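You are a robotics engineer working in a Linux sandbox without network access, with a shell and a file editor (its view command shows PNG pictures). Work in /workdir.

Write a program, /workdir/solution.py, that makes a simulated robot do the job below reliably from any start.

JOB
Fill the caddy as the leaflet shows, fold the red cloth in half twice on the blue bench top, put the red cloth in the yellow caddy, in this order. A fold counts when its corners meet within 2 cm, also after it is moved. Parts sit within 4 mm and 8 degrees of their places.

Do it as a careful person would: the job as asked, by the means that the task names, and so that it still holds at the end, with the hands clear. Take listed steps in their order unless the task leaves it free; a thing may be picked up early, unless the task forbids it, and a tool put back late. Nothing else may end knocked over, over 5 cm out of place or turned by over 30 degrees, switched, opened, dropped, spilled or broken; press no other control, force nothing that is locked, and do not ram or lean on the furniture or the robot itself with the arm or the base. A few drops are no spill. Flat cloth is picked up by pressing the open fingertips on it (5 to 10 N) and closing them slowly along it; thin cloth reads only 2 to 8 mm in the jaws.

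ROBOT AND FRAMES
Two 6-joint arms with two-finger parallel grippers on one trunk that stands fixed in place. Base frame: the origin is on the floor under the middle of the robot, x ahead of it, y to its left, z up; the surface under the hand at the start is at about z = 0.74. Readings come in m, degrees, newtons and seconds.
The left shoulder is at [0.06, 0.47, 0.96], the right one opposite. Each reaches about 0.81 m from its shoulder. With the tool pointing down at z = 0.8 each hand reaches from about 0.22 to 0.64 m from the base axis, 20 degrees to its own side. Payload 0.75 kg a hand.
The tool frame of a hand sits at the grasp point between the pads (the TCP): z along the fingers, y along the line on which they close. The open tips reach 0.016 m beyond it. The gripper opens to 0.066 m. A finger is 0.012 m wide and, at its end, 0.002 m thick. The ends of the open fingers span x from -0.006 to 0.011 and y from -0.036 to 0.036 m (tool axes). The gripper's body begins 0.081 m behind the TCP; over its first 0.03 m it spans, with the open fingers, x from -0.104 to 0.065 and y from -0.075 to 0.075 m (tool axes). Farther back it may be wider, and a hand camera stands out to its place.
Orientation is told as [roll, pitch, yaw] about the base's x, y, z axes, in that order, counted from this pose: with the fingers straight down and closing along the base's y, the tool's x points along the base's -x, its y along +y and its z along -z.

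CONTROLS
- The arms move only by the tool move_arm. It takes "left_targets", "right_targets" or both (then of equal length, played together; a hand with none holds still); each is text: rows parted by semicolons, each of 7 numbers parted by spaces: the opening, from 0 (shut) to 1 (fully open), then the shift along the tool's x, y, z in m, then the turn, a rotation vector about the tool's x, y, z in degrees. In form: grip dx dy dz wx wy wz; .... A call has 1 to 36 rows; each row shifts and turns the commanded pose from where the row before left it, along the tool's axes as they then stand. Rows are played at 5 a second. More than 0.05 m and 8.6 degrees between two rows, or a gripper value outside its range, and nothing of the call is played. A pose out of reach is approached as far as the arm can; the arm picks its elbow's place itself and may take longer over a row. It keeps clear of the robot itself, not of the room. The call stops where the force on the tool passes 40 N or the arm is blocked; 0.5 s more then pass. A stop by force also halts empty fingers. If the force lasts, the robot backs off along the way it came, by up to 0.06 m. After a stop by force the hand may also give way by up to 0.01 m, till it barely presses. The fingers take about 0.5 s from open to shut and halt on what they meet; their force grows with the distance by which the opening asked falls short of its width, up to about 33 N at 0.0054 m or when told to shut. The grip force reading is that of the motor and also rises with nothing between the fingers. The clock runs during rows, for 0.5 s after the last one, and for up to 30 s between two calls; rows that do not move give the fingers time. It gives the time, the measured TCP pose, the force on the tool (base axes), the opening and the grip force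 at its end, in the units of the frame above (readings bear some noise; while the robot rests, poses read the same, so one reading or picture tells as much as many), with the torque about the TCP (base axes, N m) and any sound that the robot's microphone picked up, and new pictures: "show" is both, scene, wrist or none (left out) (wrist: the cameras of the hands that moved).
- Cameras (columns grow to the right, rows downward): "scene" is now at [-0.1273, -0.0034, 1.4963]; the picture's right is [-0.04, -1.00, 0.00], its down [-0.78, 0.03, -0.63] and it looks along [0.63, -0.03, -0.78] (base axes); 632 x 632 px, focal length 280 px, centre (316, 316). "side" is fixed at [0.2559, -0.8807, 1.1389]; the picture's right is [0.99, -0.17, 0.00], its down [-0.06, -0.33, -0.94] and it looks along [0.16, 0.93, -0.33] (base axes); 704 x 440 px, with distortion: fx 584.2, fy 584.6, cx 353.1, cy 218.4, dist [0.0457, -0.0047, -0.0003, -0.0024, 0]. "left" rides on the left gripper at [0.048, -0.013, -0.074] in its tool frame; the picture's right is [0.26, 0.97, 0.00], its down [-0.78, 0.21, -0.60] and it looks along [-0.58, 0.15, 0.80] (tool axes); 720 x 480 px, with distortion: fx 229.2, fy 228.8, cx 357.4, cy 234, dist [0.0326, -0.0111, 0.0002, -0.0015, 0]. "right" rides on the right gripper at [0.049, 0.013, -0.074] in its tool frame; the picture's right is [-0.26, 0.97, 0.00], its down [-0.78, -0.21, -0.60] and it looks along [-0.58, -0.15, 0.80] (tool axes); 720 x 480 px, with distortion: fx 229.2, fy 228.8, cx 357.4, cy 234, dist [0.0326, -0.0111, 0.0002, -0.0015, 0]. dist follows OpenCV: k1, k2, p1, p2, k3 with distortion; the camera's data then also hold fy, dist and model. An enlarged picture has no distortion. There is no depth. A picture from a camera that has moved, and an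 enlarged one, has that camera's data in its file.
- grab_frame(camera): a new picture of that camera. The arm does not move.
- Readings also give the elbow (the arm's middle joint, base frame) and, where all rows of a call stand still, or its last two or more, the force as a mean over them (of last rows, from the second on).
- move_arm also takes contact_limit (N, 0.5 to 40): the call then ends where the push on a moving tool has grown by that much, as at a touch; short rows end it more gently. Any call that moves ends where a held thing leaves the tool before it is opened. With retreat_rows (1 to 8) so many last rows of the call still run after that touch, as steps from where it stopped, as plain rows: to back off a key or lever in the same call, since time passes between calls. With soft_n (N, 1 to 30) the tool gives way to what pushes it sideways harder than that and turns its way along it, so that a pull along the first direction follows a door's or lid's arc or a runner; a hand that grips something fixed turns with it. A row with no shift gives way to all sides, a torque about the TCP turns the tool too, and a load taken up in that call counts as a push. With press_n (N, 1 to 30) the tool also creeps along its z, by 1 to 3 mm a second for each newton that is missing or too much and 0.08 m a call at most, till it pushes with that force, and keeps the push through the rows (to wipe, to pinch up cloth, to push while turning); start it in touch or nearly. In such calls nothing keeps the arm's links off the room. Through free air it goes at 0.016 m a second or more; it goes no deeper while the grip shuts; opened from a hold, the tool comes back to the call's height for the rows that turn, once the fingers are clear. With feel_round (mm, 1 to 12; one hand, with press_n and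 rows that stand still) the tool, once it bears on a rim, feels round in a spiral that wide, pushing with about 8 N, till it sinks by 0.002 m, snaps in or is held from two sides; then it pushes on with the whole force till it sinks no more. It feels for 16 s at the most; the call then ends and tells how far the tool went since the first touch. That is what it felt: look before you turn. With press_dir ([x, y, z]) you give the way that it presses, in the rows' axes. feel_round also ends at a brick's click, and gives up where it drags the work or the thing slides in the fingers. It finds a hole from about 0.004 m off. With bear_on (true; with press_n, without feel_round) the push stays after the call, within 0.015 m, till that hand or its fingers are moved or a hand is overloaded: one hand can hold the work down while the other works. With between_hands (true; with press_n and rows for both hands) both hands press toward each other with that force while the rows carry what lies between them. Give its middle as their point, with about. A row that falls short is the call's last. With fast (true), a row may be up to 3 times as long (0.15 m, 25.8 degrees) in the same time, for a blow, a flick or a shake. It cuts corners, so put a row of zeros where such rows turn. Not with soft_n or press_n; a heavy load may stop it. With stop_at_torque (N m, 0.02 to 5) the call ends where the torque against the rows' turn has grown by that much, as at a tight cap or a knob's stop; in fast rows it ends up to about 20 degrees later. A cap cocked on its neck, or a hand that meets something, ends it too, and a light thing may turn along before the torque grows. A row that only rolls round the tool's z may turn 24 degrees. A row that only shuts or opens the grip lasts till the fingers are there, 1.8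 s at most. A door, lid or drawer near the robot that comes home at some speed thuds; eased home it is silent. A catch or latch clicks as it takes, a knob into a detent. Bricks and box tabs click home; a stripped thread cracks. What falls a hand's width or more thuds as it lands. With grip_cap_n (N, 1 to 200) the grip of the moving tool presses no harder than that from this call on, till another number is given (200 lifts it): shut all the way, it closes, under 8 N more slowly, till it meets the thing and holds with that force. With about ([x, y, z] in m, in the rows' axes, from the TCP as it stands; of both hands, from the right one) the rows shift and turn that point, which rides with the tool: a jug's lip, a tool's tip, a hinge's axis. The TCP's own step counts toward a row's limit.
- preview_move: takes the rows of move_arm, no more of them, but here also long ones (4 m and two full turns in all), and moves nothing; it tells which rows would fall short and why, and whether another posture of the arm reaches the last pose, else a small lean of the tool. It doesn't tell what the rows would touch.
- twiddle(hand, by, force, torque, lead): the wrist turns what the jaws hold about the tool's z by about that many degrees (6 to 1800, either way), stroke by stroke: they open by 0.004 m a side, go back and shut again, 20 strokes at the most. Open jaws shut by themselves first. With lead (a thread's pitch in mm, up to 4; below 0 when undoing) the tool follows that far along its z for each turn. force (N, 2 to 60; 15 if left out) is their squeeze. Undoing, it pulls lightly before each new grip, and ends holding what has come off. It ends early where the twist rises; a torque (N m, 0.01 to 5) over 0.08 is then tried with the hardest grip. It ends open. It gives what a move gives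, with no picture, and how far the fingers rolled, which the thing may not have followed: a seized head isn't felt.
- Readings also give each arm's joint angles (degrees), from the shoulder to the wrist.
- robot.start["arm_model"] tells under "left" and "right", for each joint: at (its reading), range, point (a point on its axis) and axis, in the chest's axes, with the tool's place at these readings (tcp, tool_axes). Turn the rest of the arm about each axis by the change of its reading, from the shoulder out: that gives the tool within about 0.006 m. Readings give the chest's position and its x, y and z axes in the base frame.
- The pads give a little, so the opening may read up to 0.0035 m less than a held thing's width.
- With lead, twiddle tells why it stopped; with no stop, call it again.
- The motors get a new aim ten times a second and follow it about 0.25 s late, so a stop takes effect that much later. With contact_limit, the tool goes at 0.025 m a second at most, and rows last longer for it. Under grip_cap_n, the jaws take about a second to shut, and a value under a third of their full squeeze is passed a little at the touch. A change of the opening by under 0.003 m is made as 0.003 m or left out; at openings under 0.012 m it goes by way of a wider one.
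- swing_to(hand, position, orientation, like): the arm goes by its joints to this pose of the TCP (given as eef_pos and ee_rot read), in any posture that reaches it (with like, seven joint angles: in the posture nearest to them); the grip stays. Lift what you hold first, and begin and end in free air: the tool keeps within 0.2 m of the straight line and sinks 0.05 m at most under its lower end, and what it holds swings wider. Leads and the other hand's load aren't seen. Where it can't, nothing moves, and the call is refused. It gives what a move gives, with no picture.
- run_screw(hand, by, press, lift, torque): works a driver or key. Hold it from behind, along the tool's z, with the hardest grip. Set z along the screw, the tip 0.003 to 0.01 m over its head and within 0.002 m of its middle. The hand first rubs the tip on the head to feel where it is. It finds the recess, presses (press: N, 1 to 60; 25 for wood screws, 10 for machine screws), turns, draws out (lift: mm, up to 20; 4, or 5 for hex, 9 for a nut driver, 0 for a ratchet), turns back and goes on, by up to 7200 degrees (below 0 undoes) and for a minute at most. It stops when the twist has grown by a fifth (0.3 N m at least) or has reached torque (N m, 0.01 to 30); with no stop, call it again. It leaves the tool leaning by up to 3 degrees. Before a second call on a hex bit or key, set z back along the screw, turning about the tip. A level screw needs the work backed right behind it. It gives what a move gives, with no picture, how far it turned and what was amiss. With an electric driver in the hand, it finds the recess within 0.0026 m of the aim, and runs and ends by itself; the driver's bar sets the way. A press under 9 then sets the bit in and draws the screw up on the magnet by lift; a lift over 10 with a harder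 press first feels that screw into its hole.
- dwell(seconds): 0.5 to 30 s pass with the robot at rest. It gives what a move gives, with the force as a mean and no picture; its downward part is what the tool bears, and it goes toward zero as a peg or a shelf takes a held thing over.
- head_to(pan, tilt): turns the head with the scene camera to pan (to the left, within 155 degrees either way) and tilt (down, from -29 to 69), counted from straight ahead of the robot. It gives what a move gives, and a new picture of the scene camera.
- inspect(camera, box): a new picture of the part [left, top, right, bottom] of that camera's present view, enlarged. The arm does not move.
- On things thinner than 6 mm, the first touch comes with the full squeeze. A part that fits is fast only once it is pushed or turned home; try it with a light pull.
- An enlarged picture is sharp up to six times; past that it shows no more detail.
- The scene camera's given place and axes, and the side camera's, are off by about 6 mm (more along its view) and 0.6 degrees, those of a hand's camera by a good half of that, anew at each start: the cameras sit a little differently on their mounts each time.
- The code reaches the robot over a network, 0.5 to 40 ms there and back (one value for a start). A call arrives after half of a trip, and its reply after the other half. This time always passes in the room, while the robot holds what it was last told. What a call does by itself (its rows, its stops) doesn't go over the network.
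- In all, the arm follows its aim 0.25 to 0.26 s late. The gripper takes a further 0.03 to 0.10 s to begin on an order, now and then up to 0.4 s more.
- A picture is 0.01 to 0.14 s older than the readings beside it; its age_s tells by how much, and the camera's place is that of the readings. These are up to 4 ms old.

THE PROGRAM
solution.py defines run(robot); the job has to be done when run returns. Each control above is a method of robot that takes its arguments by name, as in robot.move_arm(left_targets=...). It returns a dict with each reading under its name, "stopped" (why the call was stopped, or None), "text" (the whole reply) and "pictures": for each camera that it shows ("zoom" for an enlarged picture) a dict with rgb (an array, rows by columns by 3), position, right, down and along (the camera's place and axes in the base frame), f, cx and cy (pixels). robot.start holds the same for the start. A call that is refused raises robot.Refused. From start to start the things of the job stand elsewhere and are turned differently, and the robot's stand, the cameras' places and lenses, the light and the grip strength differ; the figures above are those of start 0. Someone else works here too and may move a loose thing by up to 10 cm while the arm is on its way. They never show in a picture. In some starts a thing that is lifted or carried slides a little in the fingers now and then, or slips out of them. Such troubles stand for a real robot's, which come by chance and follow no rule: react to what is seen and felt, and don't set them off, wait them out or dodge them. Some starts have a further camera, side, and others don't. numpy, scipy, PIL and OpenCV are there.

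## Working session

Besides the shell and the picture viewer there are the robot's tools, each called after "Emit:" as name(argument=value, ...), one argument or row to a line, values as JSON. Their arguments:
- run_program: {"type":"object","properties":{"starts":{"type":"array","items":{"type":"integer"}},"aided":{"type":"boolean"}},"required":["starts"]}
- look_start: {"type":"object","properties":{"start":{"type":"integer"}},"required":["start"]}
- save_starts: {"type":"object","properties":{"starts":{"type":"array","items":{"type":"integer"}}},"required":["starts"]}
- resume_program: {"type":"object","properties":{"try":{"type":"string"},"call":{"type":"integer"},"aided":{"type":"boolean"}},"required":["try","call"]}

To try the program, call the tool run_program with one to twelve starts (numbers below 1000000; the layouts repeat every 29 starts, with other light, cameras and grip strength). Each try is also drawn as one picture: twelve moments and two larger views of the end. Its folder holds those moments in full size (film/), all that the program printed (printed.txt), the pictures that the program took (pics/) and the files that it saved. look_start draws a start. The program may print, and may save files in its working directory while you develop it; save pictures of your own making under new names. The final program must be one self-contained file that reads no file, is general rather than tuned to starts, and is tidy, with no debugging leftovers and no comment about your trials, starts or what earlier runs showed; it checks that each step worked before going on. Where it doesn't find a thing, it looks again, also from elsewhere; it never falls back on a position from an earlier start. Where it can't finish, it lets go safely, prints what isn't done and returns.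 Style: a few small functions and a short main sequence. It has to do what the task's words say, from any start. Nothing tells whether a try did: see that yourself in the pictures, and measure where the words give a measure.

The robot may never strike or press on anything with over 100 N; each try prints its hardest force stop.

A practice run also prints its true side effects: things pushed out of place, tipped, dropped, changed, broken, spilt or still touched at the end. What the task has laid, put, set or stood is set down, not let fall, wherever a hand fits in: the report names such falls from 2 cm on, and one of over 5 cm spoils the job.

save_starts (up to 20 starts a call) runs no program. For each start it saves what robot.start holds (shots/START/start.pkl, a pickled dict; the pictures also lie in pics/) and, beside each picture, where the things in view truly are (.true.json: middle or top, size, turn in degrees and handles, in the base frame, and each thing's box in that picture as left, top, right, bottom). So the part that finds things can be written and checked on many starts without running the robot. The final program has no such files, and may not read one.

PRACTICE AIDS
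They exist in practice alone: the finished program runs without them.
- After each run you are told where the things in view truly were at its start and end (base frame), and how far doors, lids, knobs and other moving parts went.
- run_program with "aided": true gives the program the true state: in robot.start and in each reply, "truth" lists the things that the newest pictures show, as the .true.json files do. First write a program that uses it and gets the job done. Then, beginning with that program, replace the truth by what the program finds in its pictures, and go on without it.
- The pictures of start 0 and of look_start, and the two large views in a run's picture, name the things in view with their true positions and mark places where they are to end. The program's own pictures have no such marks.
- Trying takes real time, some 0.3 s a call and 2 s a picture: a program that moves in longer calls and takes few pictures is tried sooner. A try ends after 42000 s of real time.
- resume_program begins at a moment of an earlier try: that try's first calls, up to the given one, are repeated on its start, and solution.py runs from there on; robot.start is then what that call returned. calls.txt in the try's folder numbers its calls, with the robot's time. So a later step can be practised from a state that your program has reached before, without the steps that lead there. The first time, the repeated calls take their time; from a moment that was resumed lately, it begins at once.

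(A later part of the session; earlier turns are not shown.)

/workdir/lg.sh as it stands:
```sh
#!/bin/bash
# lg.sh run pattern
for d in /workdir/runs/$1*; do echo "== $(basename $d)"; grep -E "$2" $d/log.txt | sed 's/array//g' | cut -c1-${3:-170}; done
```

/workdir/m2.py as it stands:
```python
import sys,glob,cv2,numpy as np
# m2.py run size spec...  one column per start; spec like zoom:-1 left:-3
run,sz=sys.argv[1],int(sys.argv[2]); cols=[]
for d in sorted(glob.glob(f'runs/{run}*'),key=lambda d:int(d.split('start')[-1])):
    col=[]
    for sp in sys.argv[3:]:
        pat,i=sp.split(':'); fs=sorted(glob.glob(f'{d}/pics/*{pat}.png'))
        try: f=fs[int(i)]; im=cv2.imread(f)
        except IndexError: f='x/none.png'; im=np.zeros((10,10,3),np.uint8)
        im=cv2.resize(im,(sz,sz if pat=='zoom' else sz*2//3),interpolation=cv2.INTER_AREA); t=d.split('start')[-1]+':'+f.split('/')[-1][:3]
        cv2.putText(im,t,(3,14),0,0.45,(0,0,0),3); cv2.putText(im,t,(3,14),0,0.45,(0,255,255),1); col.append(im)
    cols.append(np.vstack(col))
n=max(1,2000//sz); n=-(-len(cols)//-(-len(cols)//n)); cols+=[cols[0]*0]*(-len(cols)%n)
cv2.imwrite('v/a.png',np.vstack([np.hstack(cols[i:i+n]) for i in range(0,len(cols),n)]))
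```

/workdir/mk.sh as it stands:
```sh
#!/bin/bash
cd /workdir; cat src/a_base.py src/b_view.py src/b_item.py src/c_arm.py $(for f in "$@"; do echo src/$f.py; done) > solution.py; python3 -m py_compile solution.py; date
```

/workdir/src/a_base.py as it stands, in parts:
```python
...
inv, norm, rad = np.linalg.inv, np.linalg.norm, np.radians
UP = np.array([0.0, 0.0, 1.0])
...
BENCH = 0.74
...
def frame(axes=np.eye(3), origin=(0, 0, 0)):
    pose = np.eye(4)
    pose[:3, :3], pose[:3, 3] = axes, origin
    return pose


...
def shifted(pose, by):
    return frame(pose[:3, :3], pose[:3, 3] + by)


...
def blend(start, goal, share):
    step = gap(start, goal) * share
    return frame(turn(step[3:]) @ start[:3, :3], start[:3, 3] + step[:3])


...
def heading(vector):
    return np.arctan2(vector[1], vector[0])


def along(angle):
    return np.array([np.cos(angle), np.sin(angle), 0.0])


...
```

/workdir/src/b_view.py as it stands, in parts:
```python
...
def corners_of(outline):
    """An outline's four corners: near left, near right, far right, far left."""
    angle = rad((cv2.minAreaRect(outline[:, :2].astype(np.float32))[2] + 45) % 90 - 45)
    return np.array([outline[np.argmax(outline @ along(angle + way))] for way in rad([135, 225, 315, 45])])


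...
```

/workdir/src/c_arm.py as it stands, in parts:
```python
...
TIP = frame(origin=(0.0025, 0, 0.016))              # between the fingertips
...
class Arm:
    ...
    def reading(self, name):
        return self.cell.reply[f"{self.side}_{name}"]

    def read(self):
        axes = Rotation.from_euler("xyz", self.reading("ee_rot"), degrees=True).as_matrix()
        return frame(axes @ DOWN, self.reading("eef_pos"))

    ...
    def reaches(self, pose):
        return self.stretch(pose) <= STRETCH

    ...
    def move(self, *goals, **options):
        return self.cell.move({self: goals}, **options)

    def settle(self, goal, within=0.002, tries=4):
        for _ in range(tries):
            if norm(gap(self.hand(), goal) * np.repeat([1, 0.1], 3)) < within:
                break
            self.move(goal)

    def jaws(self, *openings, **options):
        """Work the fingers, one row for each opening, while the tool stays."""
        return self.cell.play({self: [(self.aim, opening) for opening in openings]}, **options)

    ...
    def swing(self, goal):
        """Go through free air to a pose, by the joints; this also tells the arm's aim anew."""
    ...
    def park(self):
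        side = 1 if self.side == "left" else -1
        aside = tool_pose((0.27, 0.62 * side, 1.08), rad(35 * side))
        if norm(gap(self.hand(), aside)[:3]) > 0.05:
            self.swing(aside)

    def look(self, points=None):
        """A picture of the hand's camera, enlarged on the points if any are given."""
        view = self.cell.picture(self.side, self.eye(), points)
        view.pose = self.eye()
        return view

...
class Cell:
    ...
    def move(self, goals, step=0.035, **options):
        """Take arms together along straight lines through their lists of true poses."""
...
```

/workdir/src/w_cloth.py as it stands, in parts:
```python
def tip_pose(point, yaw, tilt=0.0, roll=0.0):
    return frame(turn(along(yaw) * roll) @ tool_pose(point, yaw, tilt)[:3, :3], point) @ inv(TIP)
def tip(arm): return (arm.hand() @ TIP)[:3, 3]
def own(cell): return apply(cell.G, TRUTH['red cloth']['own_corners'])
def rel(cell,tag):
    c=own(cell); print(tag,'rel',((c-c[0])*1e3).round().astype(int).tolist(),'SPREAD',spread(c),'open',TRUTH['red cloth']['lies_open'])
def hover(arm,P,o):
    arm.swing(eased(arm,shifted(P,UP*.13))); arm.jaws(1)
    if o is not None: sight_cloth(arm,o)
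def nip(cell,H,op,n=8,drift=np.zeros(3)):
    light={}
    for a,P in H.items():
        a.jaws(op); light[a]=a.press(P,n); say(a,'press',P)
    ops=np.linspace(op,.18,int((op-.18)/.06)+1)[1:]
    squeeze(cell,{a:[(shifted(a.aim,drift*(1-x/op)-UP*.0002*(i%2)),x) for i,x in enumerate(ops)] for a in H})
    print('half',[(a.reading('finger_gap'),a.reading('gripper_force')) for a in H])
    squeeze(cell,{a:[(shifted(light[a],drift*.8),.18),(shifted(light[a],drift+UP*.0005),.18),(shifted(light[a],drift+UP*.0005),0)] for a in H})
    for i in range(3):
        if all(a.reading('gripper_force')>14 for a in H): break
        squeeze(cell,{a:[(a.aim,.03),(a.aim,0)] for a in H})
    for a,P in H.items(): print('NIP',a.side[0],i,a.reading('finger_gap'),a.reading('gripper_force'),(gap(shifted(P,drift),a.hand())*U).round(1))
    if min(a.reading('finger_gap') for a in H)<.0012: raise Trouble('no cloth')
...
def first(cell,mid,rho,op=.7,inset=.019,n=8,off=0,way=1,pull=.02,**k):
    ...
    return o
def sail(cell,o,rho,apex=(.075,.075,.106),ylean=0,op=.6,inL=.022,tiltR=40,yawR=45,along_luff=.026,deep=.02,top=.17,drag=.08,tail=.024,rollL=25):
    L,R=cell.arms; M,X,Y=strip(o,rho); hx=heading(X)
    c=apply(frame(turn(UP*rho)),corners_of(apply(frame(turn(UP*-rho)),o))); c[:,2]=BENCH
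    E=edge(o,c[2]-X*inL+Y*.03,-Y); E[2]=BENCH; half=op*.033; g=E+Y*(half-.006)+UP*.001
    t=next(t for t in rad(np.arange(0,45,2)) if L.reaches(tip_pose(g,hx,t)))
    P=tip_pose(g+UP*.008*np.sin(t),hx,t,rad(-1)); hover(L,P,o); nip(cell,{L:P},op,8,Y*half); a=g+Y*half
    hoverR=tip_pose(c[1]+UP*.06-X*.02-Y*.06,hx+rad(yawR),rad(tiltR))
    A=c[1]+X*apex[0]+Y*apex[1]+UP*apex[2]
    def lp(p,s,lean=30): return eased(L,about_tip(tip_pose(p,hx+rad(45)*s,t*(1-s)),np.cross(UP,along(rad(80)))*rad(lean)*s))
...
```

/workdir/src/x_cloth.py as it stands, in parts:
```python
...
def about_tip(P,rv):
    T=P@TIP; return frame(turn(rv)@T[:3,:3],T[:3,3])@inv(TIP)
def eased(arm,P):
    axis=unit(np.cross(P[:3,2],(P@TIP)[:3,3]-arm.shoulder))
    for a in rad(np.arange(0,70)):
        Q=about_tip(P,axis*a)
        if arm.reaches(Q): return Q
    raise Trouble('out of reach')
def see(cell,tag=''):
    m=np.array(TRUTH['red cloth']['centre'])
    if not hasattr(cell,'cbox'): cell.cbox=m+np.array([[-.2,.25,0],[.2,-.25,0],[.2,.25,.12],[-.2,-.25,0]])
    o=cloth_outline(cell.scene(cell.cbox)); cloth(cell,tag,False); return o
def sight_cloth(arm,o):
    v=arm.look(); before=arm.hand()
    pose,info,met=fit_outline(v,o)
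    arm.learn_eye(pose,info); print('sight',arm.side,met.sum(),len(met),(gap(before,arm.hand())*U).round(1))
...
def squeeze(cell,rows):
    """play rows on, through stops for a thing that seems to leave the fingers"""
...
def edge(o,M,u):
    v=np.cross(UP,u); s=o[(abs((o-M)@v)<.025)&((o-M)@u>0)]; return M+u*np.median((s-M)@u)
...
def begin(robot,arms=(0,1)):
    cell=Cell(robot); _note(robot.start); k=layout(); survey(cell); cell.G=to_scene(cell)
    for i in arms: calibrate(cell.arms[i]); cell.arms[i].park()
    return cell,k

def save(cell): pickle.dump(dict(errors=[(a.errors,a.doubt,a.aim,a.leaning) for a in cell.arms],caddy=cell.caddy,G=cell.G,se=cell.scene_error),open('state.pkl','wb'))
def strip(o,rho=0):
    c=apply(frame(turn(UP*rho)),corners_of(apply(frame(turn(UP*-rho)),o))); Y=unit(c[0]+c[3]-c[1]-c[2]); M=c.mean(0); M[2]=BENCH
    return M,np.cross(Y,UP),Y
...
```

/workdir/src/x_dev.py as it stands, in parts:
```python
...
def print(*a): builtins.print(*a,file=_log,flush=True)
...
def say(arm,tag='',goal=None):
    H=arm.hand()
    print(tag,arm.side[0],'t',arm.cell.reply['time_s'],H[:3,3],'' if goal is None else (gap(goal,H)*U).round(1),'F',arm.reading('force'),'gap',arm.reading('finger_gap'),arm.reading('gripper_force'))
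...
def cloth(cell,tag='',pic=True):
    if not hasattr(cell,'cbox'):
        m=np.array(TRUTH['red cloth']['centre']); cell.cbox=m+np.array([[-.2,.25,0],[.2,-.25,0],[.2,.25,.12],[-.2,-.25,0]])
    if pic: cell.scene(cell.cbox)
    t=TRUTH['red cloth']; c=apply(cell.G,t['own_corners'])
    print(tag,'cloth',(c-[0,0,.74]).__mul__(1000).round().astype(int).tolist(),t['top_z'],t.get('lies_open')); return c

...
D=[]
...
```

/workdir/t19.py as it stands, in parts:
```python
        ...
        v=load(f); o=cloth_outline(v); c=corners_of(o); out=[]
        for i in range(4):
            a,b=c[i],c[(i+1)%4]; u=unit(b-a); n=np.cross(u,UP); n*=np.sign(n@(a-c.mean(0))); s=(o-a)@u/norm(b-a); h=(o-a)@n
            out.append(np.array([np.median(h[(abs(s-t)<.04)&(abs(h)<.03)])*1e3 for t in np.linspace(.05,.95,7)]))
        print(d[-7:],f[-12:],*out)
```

View /workdir/v/a.png

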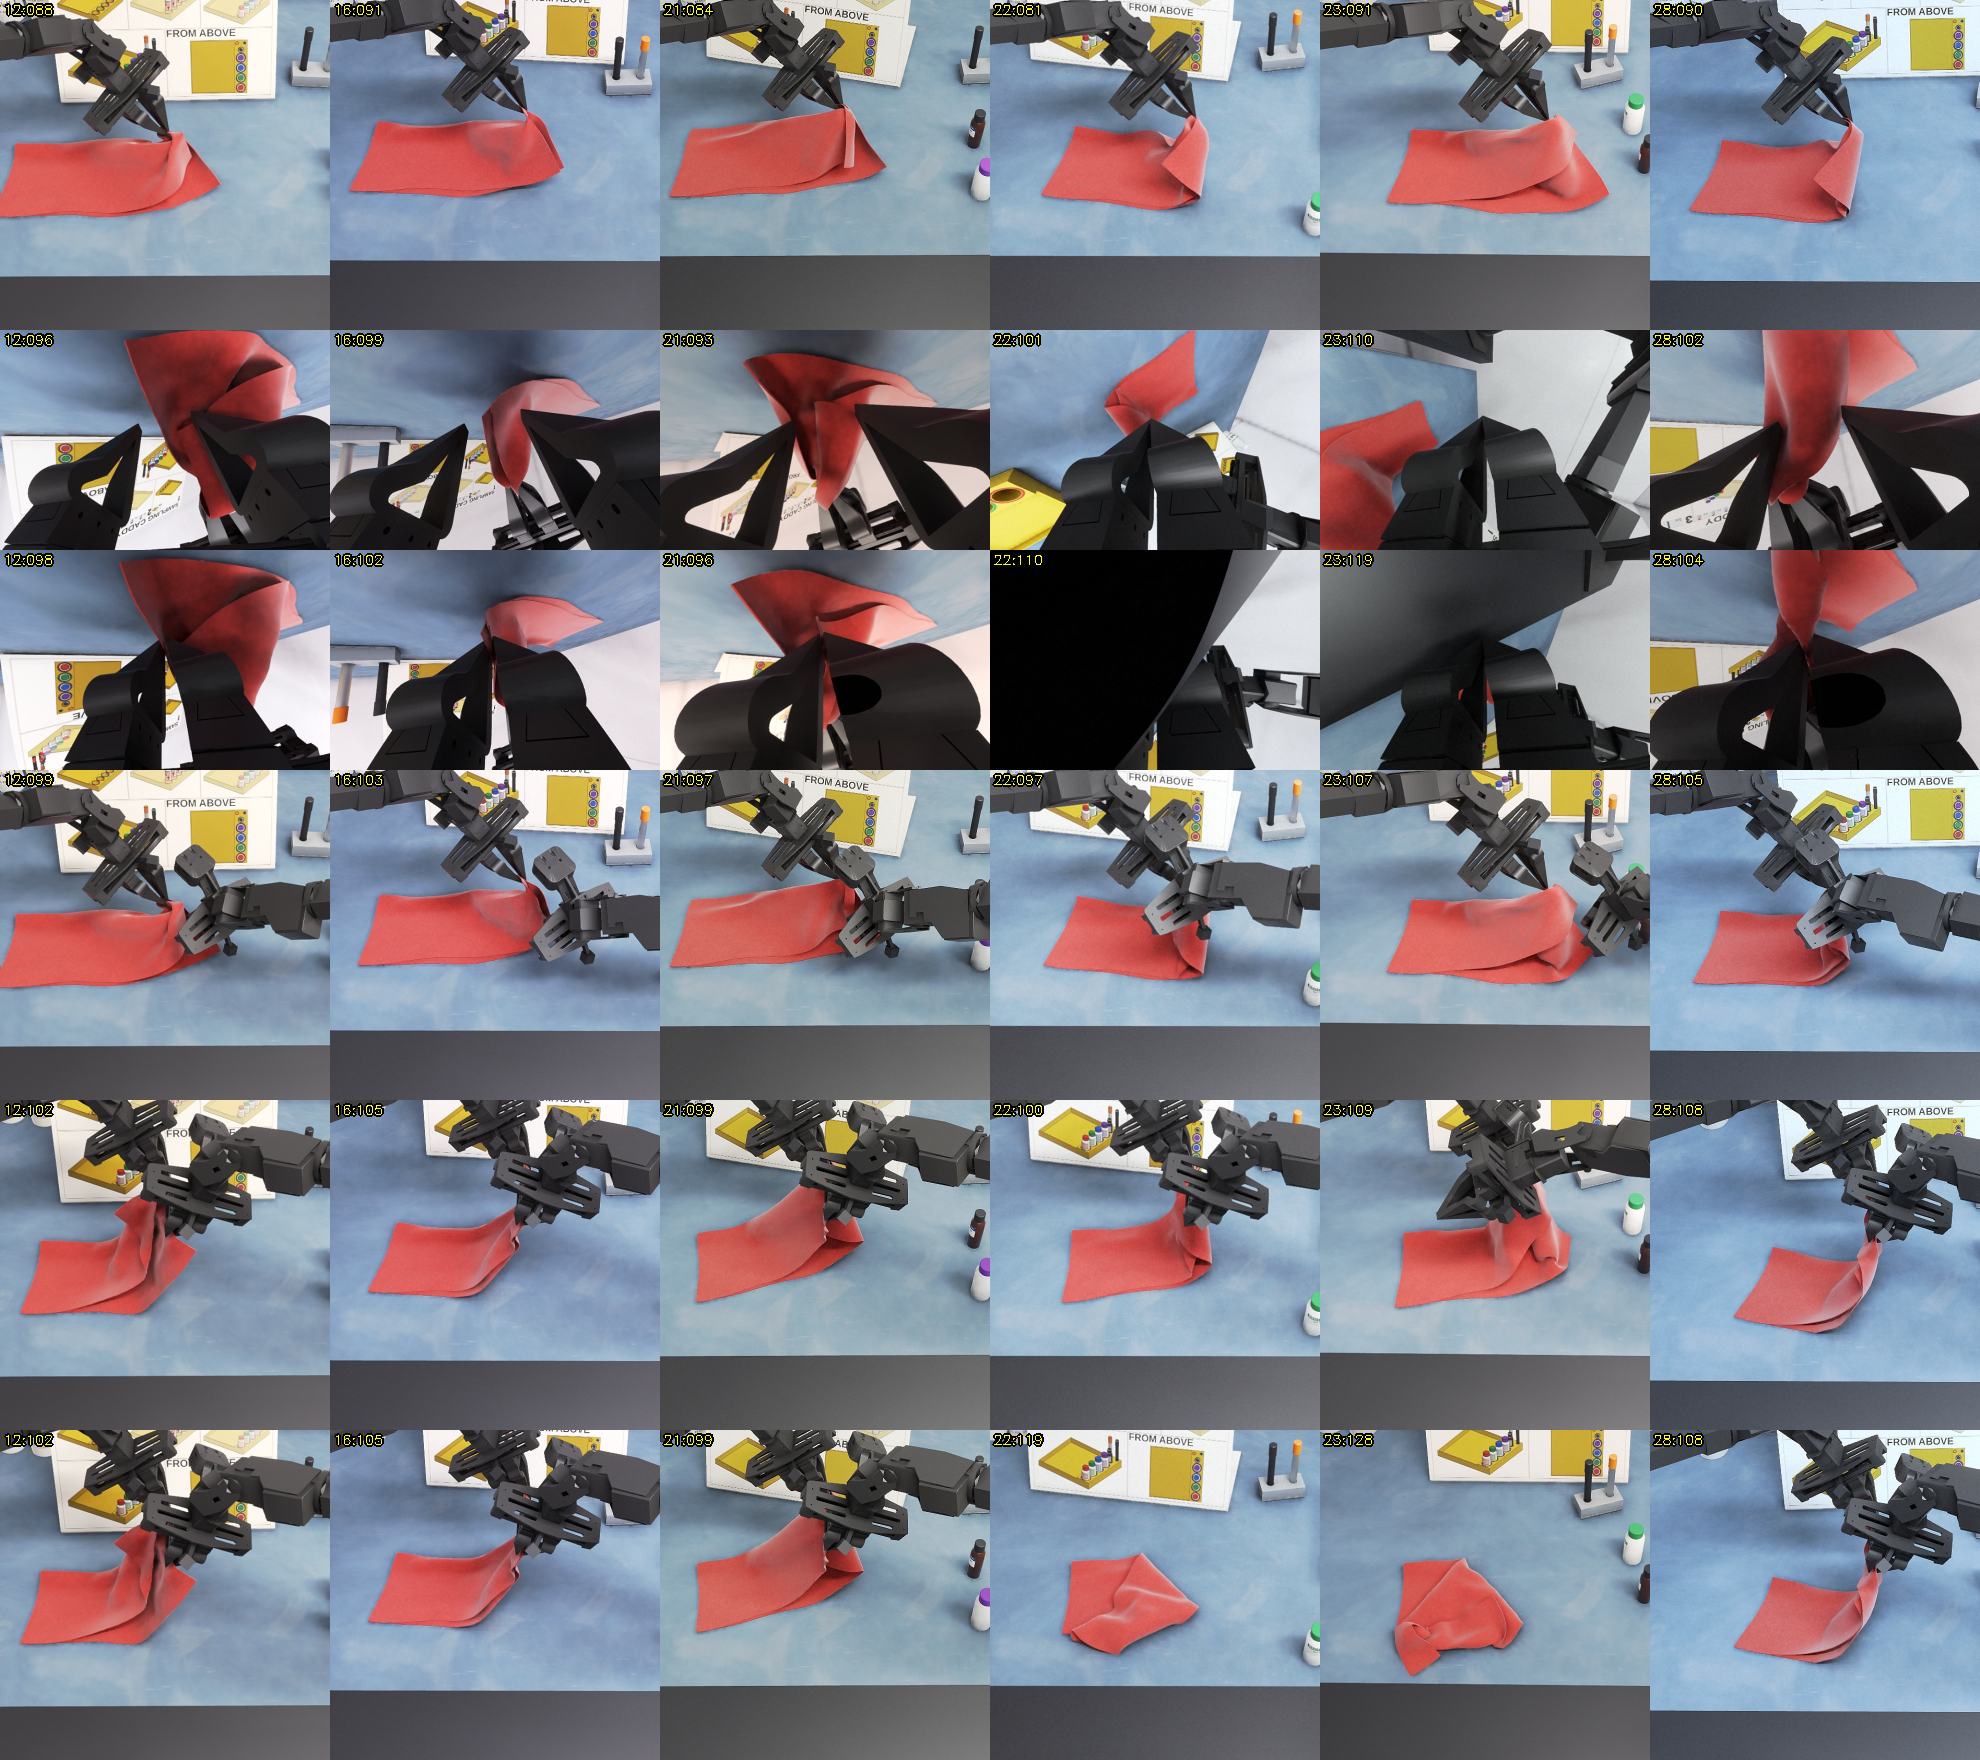

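```bash
cd /workdir; python3 - <<'E'
s=open('src/w_cloth.py').read()
s=s[:s.index('def sail(')]
s=s.replace("""    for i in range(3):
        if all(a.reading('gripper_force')>14 for a in H): break
        squeeze(cell,{a:[(a.aim,.03),(a.aim,0)] for a in H})
""","""    for i in range(4):
        weak=[a for a in H if a.reading('gripper_force')<14]
        if not weak: break
        squeeze(cell,{a:[(shifted(a.aim,UP*.001),.03),(shifted(a.aim,UP*.001),0)] for a in weak})
""")
s+='''
def lean(P,bearing,angle): return about_tip(P,np.cross(UP,along(bearing))*angle)
def flip6(cell,o,inL=.024,inR=.025,top=.15,drag=.07,endL=45,hl=.012,rise=0,opn=.5,comb=.07,tail=0,opL=1):
    L,R=cell.arms; M,X,Y=strip(o); hx=heading(X); c=corners_of(o); c[:,2]=BENCH; c0=own(cell)
    B=edge(o,c[1]+Y*(inR+.005)+X*.03,-X); B+=Y*((c[1]-B)@Y+inR)+X*.011; B[2]=BENCH+.005
    PR=tip_pose(B,hx+np.pi/2,rad(35)); hover(R,PR,o); nip(cell,{R:PR},.6,5); R.look()
    PR=shifted(lean(PR,hx+np.pi,rad(25)),UP*.006); R.move(PR,step=.02); cloth(cell,'Rheld')
    A=edge(o,c[2]-X*inL+Y*.03,-Y); A[2]=BENCH; half=opL*.033; g=A+Y*(half-.007)+UP*.001
    t=next(t for t in rad(np.arange(0,45,1)) if L.reaches(tip_pose(g,hx,t))); print('tiltL',np.degrees(t))
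    PL=tip_pose(g+UP*.008*np.sin(t),hx,t,rad(1.5)); L.swing(tip_pose(g+UP*.1+Y*.08,hx,t,rad(-10))); L.jaws(1); sight_cloth(L,o); L.move(shifted(PL,UP*.03))
    nip(cell,{L:PL},opL,10,Y*half); a=tip(L); a[2]=BENCH; b=tip(R); b[2]=BENCH; L.look()
    wide,off=(a-b)@X,(a-b)@Y; print('wide',wide,'off',off)
    def pair(p,way,rl=-40,s=1):
        q=p-X*wide+way*off
        return eased(L,tip_pose(p,hx,0,rad(rl))),eased(R,blend(frame(PR[:3,:3],q)@inv(TIP),lean(tip_pose(q,hx),hx+rad(215),rad(42)),s))
    def go(*ps): cell.move({L:[p[0] for p in ps],R:[p[1] for p in ps]},step=.02)
    def flap(deg): return -Y*np.cos(rad(deg))+UP*np.sin(rad(deg))
    go(pair(a+UP*.015,flap(0),-8,0)); go(pair(a+UP*.04,flap(30),-25,.2)); L.look(); cloth(cell,'lift')
    go(pair(a+UP*.08-Y*drag*.3,flap(70),-35,.6),pair(a+UP*top-Y*drag,flap(85)))
    o2=see(cell,'top'); L.look(); R.look()
    t4=own(cell); low=t4[[0,3]].mean(0); print('seen',((corners_of(o2)[3]-low)*1e3).round(),'corner-tip',((t4[[1,2]]-tip(L))*1e3).round().tolist())
    v=c0[[1,2]].mean(0)-a; e=low-X*(v@X)+Y*(v@Y-tail); e[2]=BENCH; D=e-tip(L); D[2]=0; print('D',D,'v',v)
    path=[pair(e-D*(1-s)+UP*h,flap(f)) for s,h,f in ((.3,top*.92,105),(.55,top*.72,125),(.8,top*.42,150),(1,.025,175))]
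    go(*path); say(L,'down',path[-1][0]); say(R,'down',path[-1][1]); cloth(cell,'down'); R.look()
    Q=path[-1][1]; squeeze(cell,{R:[(R.aim,.25),(R.aim,.5)]}); R.move(eased(R,shifted(Q,UP*.03-X*.02)),eased(R,shifted(Q,-Y*.05+UP*.12-X*.03)),step=.02); R.park()
    P=tip_pose(e+UP*hl,hx,0,-rad(endL)); L.move(P,step=.01); L.settle(P,.002,3); say(L,'laid',P); L.look(); cloth(cell,'laid')
    side=P[:3,1]*np.sign(-P[:3,1]@Y)
    squeeze(cell,{L:[(shifted(L.aim,side*s*opn*.033),opn*s) for s in (.33,.66,1)]}); Q=shifted(P,side*opn*.033); L.look(); cloth(cell,'open',False)
    L.move(shifted(Q,Y*comb+UP*comb*rise),shifted(Q,Y*(comb+.015)+UP*.14),step=.015); L.park()
    o=see(cell,'2done'); rel(cell,'2'); return o
'''
open('src/w_cloth.py','w').write(s)
E
cat > src/e22.py <<'E'
@guarded
def run(robot):
    cell,k=begin(robot); L,R=cell.arms; rho=0
    kw={12:dict(),16:dict(),22:dict(rise=.5),21:dict(rise=.5),23:dict(endL=20,opn=.8),28:dict(endL=20,opn=.8)}[k]; print(kw)
    o=first(cell,(.375,.21),rho,way=-1); save(cell)
    o=flip6(cell,o,**kw)
E
./mk.sh x_dev x_cloth w_cloth e22
```

```text
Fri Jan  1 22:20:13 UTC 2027
```

Emit:
run_program(
  starts=[12,16,21,22,23,28],
  aided=true,
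)

```text
start 12: the program ran to its end; ended at 90 s after 57 calls; force stops 0; side effects: tap cloth is still touched; picture: runs/037_start12/film.png
truly, at the start (base frame, m): red capped bottle middle [0.269, -0.446, 0.782], turned -63.0 degrees; green capped bottle middle [0.274, -0.356, 0.782], turned -107.0 degrees; blue capped bottle middle [0.263, -0.554, 0.782], turned -49.0 degrees; purple capped bottle middle [0.42, -0.227, 0.782], turned 9.0 degrees; small spirit bottle middle [0.35, -0.222, 0.785], turned 122.0 degrees; thermometer case middle [0.643, -0.229, 0.807], turned -94.0 degrees; black labelling marker middle [0.646, -0.181, 0.807], turned -94.0 degrees; red cloth middle [0.415, 0.072, 0.741], its own corners [[0.259, 0.269, 0.741], [0.263, -0.113, 0.742], [0.562, -0.119, 0.741], [0.558, 0.263, 0.741]], 100% lying open; blue bench top top [0.56, -0.095, 0.74], turned -90.0 degrees; yellow caddy top [0.467, -0.477, 0.745], turned 75.0 degrees; yellow caddy middle [0.474, -0.45, 0.757], turned 75.0 degrees; leaflet middle [0.682, 0.089, 0.873], turned -89.0 degrees; pen stand middle [0.645, -0.205, 0.755], turned -94.0 degrees
truly, at the end (base frame, m): red capped bottle middle [0.269, -0.446, 0.782], turned -63.0 degrees; green capped bottle middle [0.274, -0.356, 0.782], turned -107.0 degrees; blue capped bottle middle [0.263, -0.554, 0.782], turned -49.0 degrees; purple capped bottle middle [0.42, -0.227, 0.782], turned 9.0 degrees; small spirit bottle middle [0.35, -0.222, 0.785], turned 122.0 degrees; thermometer case middle [0.643, -0.229, 0.807], turned -94.0 degrees; black labelling marker middle [0.646, -0.181, 0.807], turned -94.0 degrees; red cloth middle [0.405, 0.184, 0.747], its own corners [[0.454, 0.388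, 0.741], [0.475, 0.005, 0.741], [0.484, -0.004, 0.742], [0.463, 0.374, 0.741]], 50% lying open; blue bench top top [0.56, -0.095, 0.74], turned -90.0 degrees; yellow caddy top [0.467, -0.477, 0.745], turned 75.0 degrees; leaflet middle [0.682, 0.089, 0.873], turned -89.0 degrees; pen stand middle [0.645, -0.205, 0.755], turned -94.0 degrees

start 16: the program ran to its end; ended at 165 s after 96 calls; force stops 0; side effects: tap cloth is still touched; picture: runs/037_start16/film.png
truly, at the start (base frame, m): red capped bottle middle [0.245, -0.377, 0.782], turned -179.0 degrees; green capped bottle middle [0.29, -0.186, 0.782], turned -55.0 degrees; blue capped bottle middle [0.268, -0.467, 0.782], turned 67.0 degrees; purple capped bottle middle [0.285, -0.256, 0.782], turned -70.0 degrees; small spirit bottle middle [0.296, -0.33, 0.785], turned 51.0 degrees; thermometer case middle [0.594, -0.124, 0.807], turned -88.0 degrees; black labelling marker middle [0.593, -0.076, 0.807], turned -88.0 degrees; red cloth middle [0.383, 0.118, 0.741], its own corners [[0.239, 0.324, 0.741], [0.221, -0.058, 0.742], [0.518, -0.081, 0.741], [0.537, 0.3, 0.741]], 100% lying open; blue bench top top [0.56, 0.005, 0.74], turned -90.0 degrees; yellow caddy top [0.521, -0.32, 0.745], turned -121.0 degrees; yellow caddy middle [0.507, -0.344, 0.757], turned -121.0 degrees; pen stand middle [0.593, -0.1, 0.755], turned -88.0 degrees; leaflet middle [0.765, 0.106, 0.873], turned -94.0 degrees
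truly, at the end (base frame, m): red capped bottle middle [0.245, -0.377, 0.782], turned -179.0 degrees; green capped bottle middle [0.29, -0.186, 0.782], turned -55.0 degrees; blue capped bottle middle [0.268, -0.467, 0.782], turned 67.0 degrees; purple capped bottle middle [0.285, -0.256, 0.782], turned -70.0 degrees; small spirit bottle middle [0.296, -0.33, 0.785], turned 51.0 degrees; thermometer case middle [0.594, -0.124, 0.807], turned -88.0 degrees; black labelling marker middle [0.593, -0.076, 0.807], turned -88.0 degrees; red cloth middle [0.373, 0.205, 0.76], its own corners [[0.435, 0.399, 0.741], [0.436, 0.072, 0.795], [0.421, 0.078, 0.808], [0.453, 0.377, 0.741]], 42% lying open; blue bench top top [0.56, 0.005, 0.74], turned -90.0 degrees; yellow caddy top [0.521, -0.32, 0.745], turned -121.0 degrees; pen stand middle [0.593, -0.1, 0.755], turned -88.0 degrees; leaflet middle [0.765, 0.106, 0.873], turned -94.0 degrees

start 21: the program ran to its end; ended at 81 s after 52 calls; force stops 0; side effects: tap cloth is still touched; picture: runs/037_start21/film.png
truly, at the start (base frame, m): red capped bottle middle [0.276, -0.443, 0.782], turned 178.0 degrees; green capped bottle middle [0.284, -0.244, 0.782], turned 101.0 degrees; blue capped bottle middle [0.326, -0.587, 0.782], turned 141.0 degrees; purple capped bottle middle [0.334, -0.172, 0.782], turned 89.0 degrees; small spirit bottle middle [0.439, -0.173, 0.785], turned -179.0 degrees; thermometer case middle [0.614, -0.236, 0.807], turned -87.0 degrees; black labelling marker middle [0.612, -0.188, 0.807], turned -87.0 degrees; red cloth middle [0.377, 0.079, 0.741], its own corners [[0.209, 0.266, 0.741], [0.237, -0.115, 0.742], [0.536, -0.102, 0.741], [0.508, 0.278,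 0.741]], 100% lying open; blue bench top top [0.56, -0.045, 0.74], turned -90.0 degrees; yellow caddy top [0.447, -0.434, 0.745], turned 91.0 degrees; yellow caddy middle [0.447, -0.406, 0.757], turned 91.0 degrees; pen stand middle [0.613, -0.212, 0.755], turned -87.0 degrees
truly, at the end (base frame, m): red capped bottle middle [0.276, -0.443, 0.782], turned 178.0 degrees; green capped bottle middle [0.284, -0.244, 0.782], turned 101.0 degrees; blue capped bottle middle [0.326, -0.587, 0.782], turned 141.0 degrees; purple capped bottle middle [0.334, -0.172, 0.782], turned 89.0 degrees; small spirit bottle middle [0.439, -0.173, 0.785], turned -179.0 degrees; thermometer case middle [0.614, -0.236, 0.807], turned -87.0 degrees; black labelling marker middle [0.612, -0.188, 0.807], turned -87.0 degrees; red cloth middle [0.371, 0.138, 0.765], its own corners [[0.335, 0.344, 0.753], [0.286, -0.033, 0.742], [0.468, -0.045, 0.741], [0.417, 0.331, 0.754]], 50% lying open; blue bench top top [0.56, -0.045, 0.74], turned -90.0 degrees; yellow caddy top [0.447, -0.434, 0.745], turned 91.0 degrees; pen stand middle [0.613, -0.212, 0.755], turned -87.0 degrees; yellow caddy middle [0.447, -0.406, 0.757], turned 91.0 degrees; leaflet middle [0.719, 0.143, 0.873], turned -103.0 degrees

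start 22: the program ran to its end; ended at 176 s after 108 calls; force stops 0; side effects: none; picture: runs/037_start22/film.png
truly, at the start (base frame, m): red capped bottle middle [0.297, -0.306, 0.782], turned -107.0 degrees; green capped bottle middle [0.274, -0.135, 0.782], turned -90.0 degrees; blue capped bottle middle [0.319, -0.209, 0.782], turned -173.0 degrees; purple capped bottle middle [0.34, -0.522, 0.782], turned 178.0 degrees; small spirit bottle middle [0.29, -0.4, 0.785], turned 161.0 degrees; thermometer case middle [0.663, -0.127, 0.807], turned -81.0 degrees; black labelling marker middle [0.655, -0.08, 0.807], turned -81.0 degrees; red cloth middle [0.388, 0.114, 0.741], its own corners [[0.209, 0.29, 0.741], [0.261, -0.089, 0.742], [0.558, -0.057, 0.741], [0.506, 0.321, 0.741]], 100% lying open; blue bench top top [0.56, 0.005, 0.74], turned -90.0 degrees; yellow caddy top [0.554, -0.321, 0.745], turned 172.0 degrees; yellow caddy middle [0.526, -0.317, 0.757], turned 172.0 degrees; pen stand middle [0.659, -0.104, 0.755], turned -81.0 degrees; leaflet middle [0.727, 0.201, 0.873], turned -99.0 degrees
truly, at the end (base frame, m): red capped bottle middle [0.297, -0.306, 0.782], turned -107.0 degrees; green capped bottle middle [0.274, -0.135, 0.782], turned -90.0 degrees; blue capped bottle middle [0.319, -0.209, 0.782], turned -173.0 degrees; purple capped bottle middle [0.34, -0.522, 0.782], turned 178.0 degrees; small spirit bottle middle [0.29, -0.4, 0.785], turned 161.0 degrees; thermometer case middle [0.663, -0.127, 0.807], turned -81.0 degrees; black labelling marker middle [0.655, -0.08, 0.807], turned -81.0 degrees; red cloth middle [0.342, 0.149, 0.75], its own corners [[0.41, 0.226, 0.741], [0.349, 0.114, 0.75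], [0.415, 0.171, 0.756], [0.411, 0.22, 0.742]], 22% lying open; blue bench top top [0.56, 0.005, 0.74], turned -90.0 degrees; yellow caddy top [0.554, -0.321, 0.745], turned 172.0 degrees

start 23: the program ran to its end; ended at 91 s after 59 calls; force stops 0; side effects: tap cloth is still touched; picture: runs/037_start23/film.png
truly, at the start (base frame, m): red capped bottle middle [0.268, -0.536, 0.782], turned 158.0 degrees; green capped bottle middle [0.476, -0.12, 0.782], turned 154.0 degrees; blue capped bottle middle [0.276, -0.342, 0.782], turned -62.0 degrees; purple capped bottle middle [0.237, -0.421, 0.782], turned -87.0 degrees; small spirit bottle middle [0.385, -0.136, 0.785], turned 146.0 degrees; thermometer case middle [0.615, -0.082, 0.807], turned -71.0 degrees; black labelling marker middle [0.599, -0.037, 0.807], turned -71.0 degrees; red cloth middle [0.385, 0.134, 0.741], its own corners [[0.227, 0.329, 0.741], [0.236, -0.053, 0.742], [0.534, -0.055, 0.741], [0.526, 0.327, 0.741]], 100% lying open; blue bench top top [0.56, 0.005, 0.74], turned -90.0 degrees; yellow caddy top [0.453, -0.36, 0.745], turned 12.0 degrees; pen stand middle [0.607, -0.06, 0.755], turned -71.0 degrees; yellow caddy middle [0.48, -0.354, 0.757], turned 12.0 degrees; leaflet middle [0.773, 0.085, 0.873], turned -90.0 degrees
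truly, at the end (base frame, m): red capped bottle middle [0.268, -0.536, 0.782], turned 158.0 degrees; green capped bottle middle [0.476, -0.12, 0.782], turned 154.0 degrees; blue capped bottle middle [0.276, -0.342, 0.782], turned -62.0 degrees; purple capped bottle middle [0.237, -0.421, 0.782], turned -87.0 degrees; small spirit bottle middle [0.385, -0.136, 0.785], turned 146.0 degrees; thermometer case middle [0.615, -0.082, 0.807], turned -71.0 degrees; black labelling marker middle [0.599, -0.037, 0.807], turned -71.0 degrees; red cloth middle [0.363, 0.228, 0.743], its own corners [[0.419, 0.428, 0.741], [0.436, 0.046, 0.741], [0.435, 0.038, 0.742], [0.42, 0.419, 0.743]], 53% lying open; blue bench top top [0.56, 0.005, 0.74], turned -90.0 degrees; yellow caddy top [0.453, -0.36, 0.745], turned 12.0 degrees; pen stand middle [0.607, -0.06, 0.755], turned -71.0 degrees; yellow caddy middle [0.48, -0.354, 0.757], turned 12.0 degrees

start 28: the program ran to its end; ended at 159 s after 110 calls; force stops 0; side effects: none; picture: runs/037_start28/film.png
truly, at the start (base frame, m): red capped bottle middle [0.336, -0.406, 0.782], turned -97.0 degrees; green capped bottle middle [0.446, -0.541, 0.782], turned -136.0 degrees; blue capped bottle middle [0.352, -0.308, 0.782], turned -153.0 degrees; purple capped bottle middle [0.453, -0.121, 0.782], turned -34.0 degrees; small spirit bottle middle [0.337, -0.247, 0.785], turned 89.0 degrees; thermometer case middle [0.589, -0.17, 0.807], turned -99.0 degrees; black labelling marker middle [0.596, -0.122, 0.807], turned -99.0 degrees; red cloth middle [0.419, 0.154, 0.741], its own corners [[0.247, 0.337, 0.741], [0.284, -0.044, 0.742], [0.582, -0.024, 0.741], [0.545, 0.356, 0.741]], 100% lying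 open; blue bench top top [0.56, 0.005, 0.74], turned -90.0 degrees; yellow caddy top [0.593, -0.339, 0.745], turned -178.0 degrees; pen stand middle [0.593, -0.146, 0.755], turned -99.0 degrees; yellow caddy middle [0.565, -0.34, 0.757], turned -178.0 degrees; leaflet middle [0.758, 0.078, 0.873], turned -88.0 degrees
truly, at the end (base frame, m): red capped bottle middle [0.336, -0.406, 0.782], turned -97.0 degrees; green capped bottle middle [0.446, -0.541, 0.782], turned -136.0 degrees; blue capped bottle middle [0.352, -0.308, 0.782], turned -153.0 degrees; purple capped bottle middle [0.453, -0.121, 0.782], turned -34.0 degrees; small spirit bottle middle [0.337, -0.247, 0.785], turned 89.0 degrees; thermometer case middle [0.589, -0.17, 0.807], turned -99.0 degrees; black labelling marker middle [0.596, -0.122, 0.807], turned -99.0 degrees; red cloth middle [0.394, 0.165, 0.749], its own corners [[0.472, 0.248, 0.741], [0.452, 0.168, 0.75], [0.456, 0.153, 0.748], [0.477, 0.232, 0.742]], 24% lying open; blue bench top top [0.56, 0.005, 0.74], turned -90.0 degrees; yellow caddy top [0.593, -0.339, 0.745], turned -178.0 degrees
```

```bash
cd /workdir; ./lg.sh 037 'FOLD1|NIP|STOP.*(force|block)|Trouble|Refused|corner-tip|wide|lift|SPREAD|^down|^open' 170; python3 m2.py 037 300 zoom:10 zoom:11 zoom:12 zoom:13 zoom:14 zoom:15 zoom:-1
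```

```text
== 037_start12
NIP l 3 0.003 4.1 [ 0.2 -1.5  1.  -0.1 -0.1 -0.3]
NIP r 3 0.0026 11.5 [ 4.2  1.3  1.9  0.3 -0.2 -0.7]
    raise Trouble(reply["stopped"])
<run_path>.Trouble: stopped in row 12 (left hand): the held thing left the tool; the commanded pose is now the measured one
== 037_start16
NIP l 3 0.0021 27.7 [-3.6 -2.3  0.4 -0.1  0.1  0.1]
NIP r 3 0.0028 4.9 [-3.7  0.1  0.4  0.1  0.4  0.4]
FOLD1 dx 16 -3 dy -13 -16 top 0.767 0.53
NIP r 1 0.0021 27.9 [ 4.   0.1  0.1  0.3 -0.  -0.9]
NIP l 3 0.0038 8.7 [-0.9 -6.   1.6 -0.8 -0.1 -0.7]
wide 0.10911767840547879 off 0.02942287377756968
lift cloth [[429, 401, 1], [429, 69, 37], [417, 76, 52], [447, 379, 1]] 0.818 0.44
seen [-7.  9.  1.] corner-tip [[10.0, -16.0, -1.0], [-5.0, -10.0, 12.0]]
    raise Trouble('out of reach')
<run_path>.Trouble: out of reach
== 037_start21
NIP l 3 0.0019 33.2 [ 3.5 -6.9  0.7 -0.5 -0.4 -0.4]
NIP r 3 0.0029 3.4 [-6.3  0.   0.4 -0.1  0.2 -0.2]
    raise Trouble(reply["stopped"])
<run_path>.Trouble: stopped in row 6 (right hand): the held thing left the tool; the commanded pose is now the measured one
== 037_start22
NIP l 3 0.0029 3.0 [0.  1.2 2.1 0.3 0.2 0.1]
NIP r 3 0.0023 29.7 [ 2.   7.9  5.1  0.9 -0.8  0.1]
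FOLD1 dx 2 0 dy -7 -5 top 0.759 0.53
NIP r 3 0.0027 4.7 [ 2.4  5.7  6.8  0.8 -0.6  0.3]
NIP l 0 0.0114 30.3 [-0.8 -7.6  1.  -1.1 -0.1 -0.2]
wide 0.10501825907665926 off 0.024696744733740415
lift cloth [[458, 391, 1], [445, 63, 43], [446, 68, 48], [459, 385, 2]] 0.806 0.46
seen [-5.  3.  0.] corner-tip [[-107.0, 9.0, -104.0], [18.0, -3.0, 8.0]]
down l t 159.8 [0.411 0.175 0.787] [ 4.4 -9.8  9.5 -0.  -0.1  0. ] F [-2.7, -0.5, 3.0] gap 0.0101 28.2
down r t 159.8 [0.301 0.178 0.795] [  8.4 -13.5  15.3  -1.   -0.3  -0.9] F [2.2, -18.9, 6.3] gap 0.0029 5.7
down cloth [[427, 229, 1], [361, 120, 10], [426, 166, 41], [429, 222, 2]] 0.797 0.22
open cloth [[424, 224, 1], [363, 113, 10], [435, 182, 26], [425, 217, 2]] 0.787 0.22
2 rel [[0, 0, 0], [-61, -112, 9], [5, -55, 15], [1, -6, 1]] SPREAD 128 open 0.22
== 037_start23
NIP l 3 0.002 23.1 [ 5.  -4.3  0.9 -0.4 -0.2 -0. ]
NIP r 3 0.0031 3.8 [ 4.6  2.   1.7  0.1 -0.5 -0.4]
Refused: it found no way there; nothing moved
== 037_start28
NIP l 3 0.0031 3.4 [-0.7 -0.9  0.8 -0.2 -0.2 -0.1]
NIP r 3 0.0026 22.2 [-1.9  0.6 -0.1 -0.5 -0.3  0.7]
FOLD1 dx 7 2 dy -12 -11 top 0.759 0.55
NIP r 1 0.0027 22.2 [ 1.2  4.4  2.   0.7 -0.3  0. ]
NIP l 0 0.0043 22.4 [-6.3 -7.9  1.4 -0.9  0.4  0.1]
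wide 0.09517589229783316 off 0.027922542141573716
lift cloth [[458, 385, 1], [440, 61, 31], [441, 55, 35], [467, 369, 2]] 0.799 0.46
seen [-5.  8.  0.] corner-tip [[11.0, -17.0, -9.0], [8.0, -19.0, -5.0]]
down l t 144.2 [0.44  0.183 0.777] [-2.   0.4 -0.4 -0.2 -0.   0.1] F [1.1, -0.1, 3.4] gap 0.0043 21.9
down r t 144.2 [0.338 0.181 0.788] [ 0.8 -7.8  8.  -0.7  0.5 -0.7] F [-4.1, -21.2, 5.7] gap 0.0026 22.0
down cloth [[467, 228, 1], [451, 154, 18], [447, 154, 22], [473, 212, 2]] 0.788 0.23
open cloth [[476, 225, 1], [450, 144, 8], [447, 124, 8], [480, 209, 2]] 0.783 0.24
2 rel [[0, 0, 0], [-21, -80, 9], [-17, -95, 7], [5, -16, 1]] SPREAD 97 open 0.24
```

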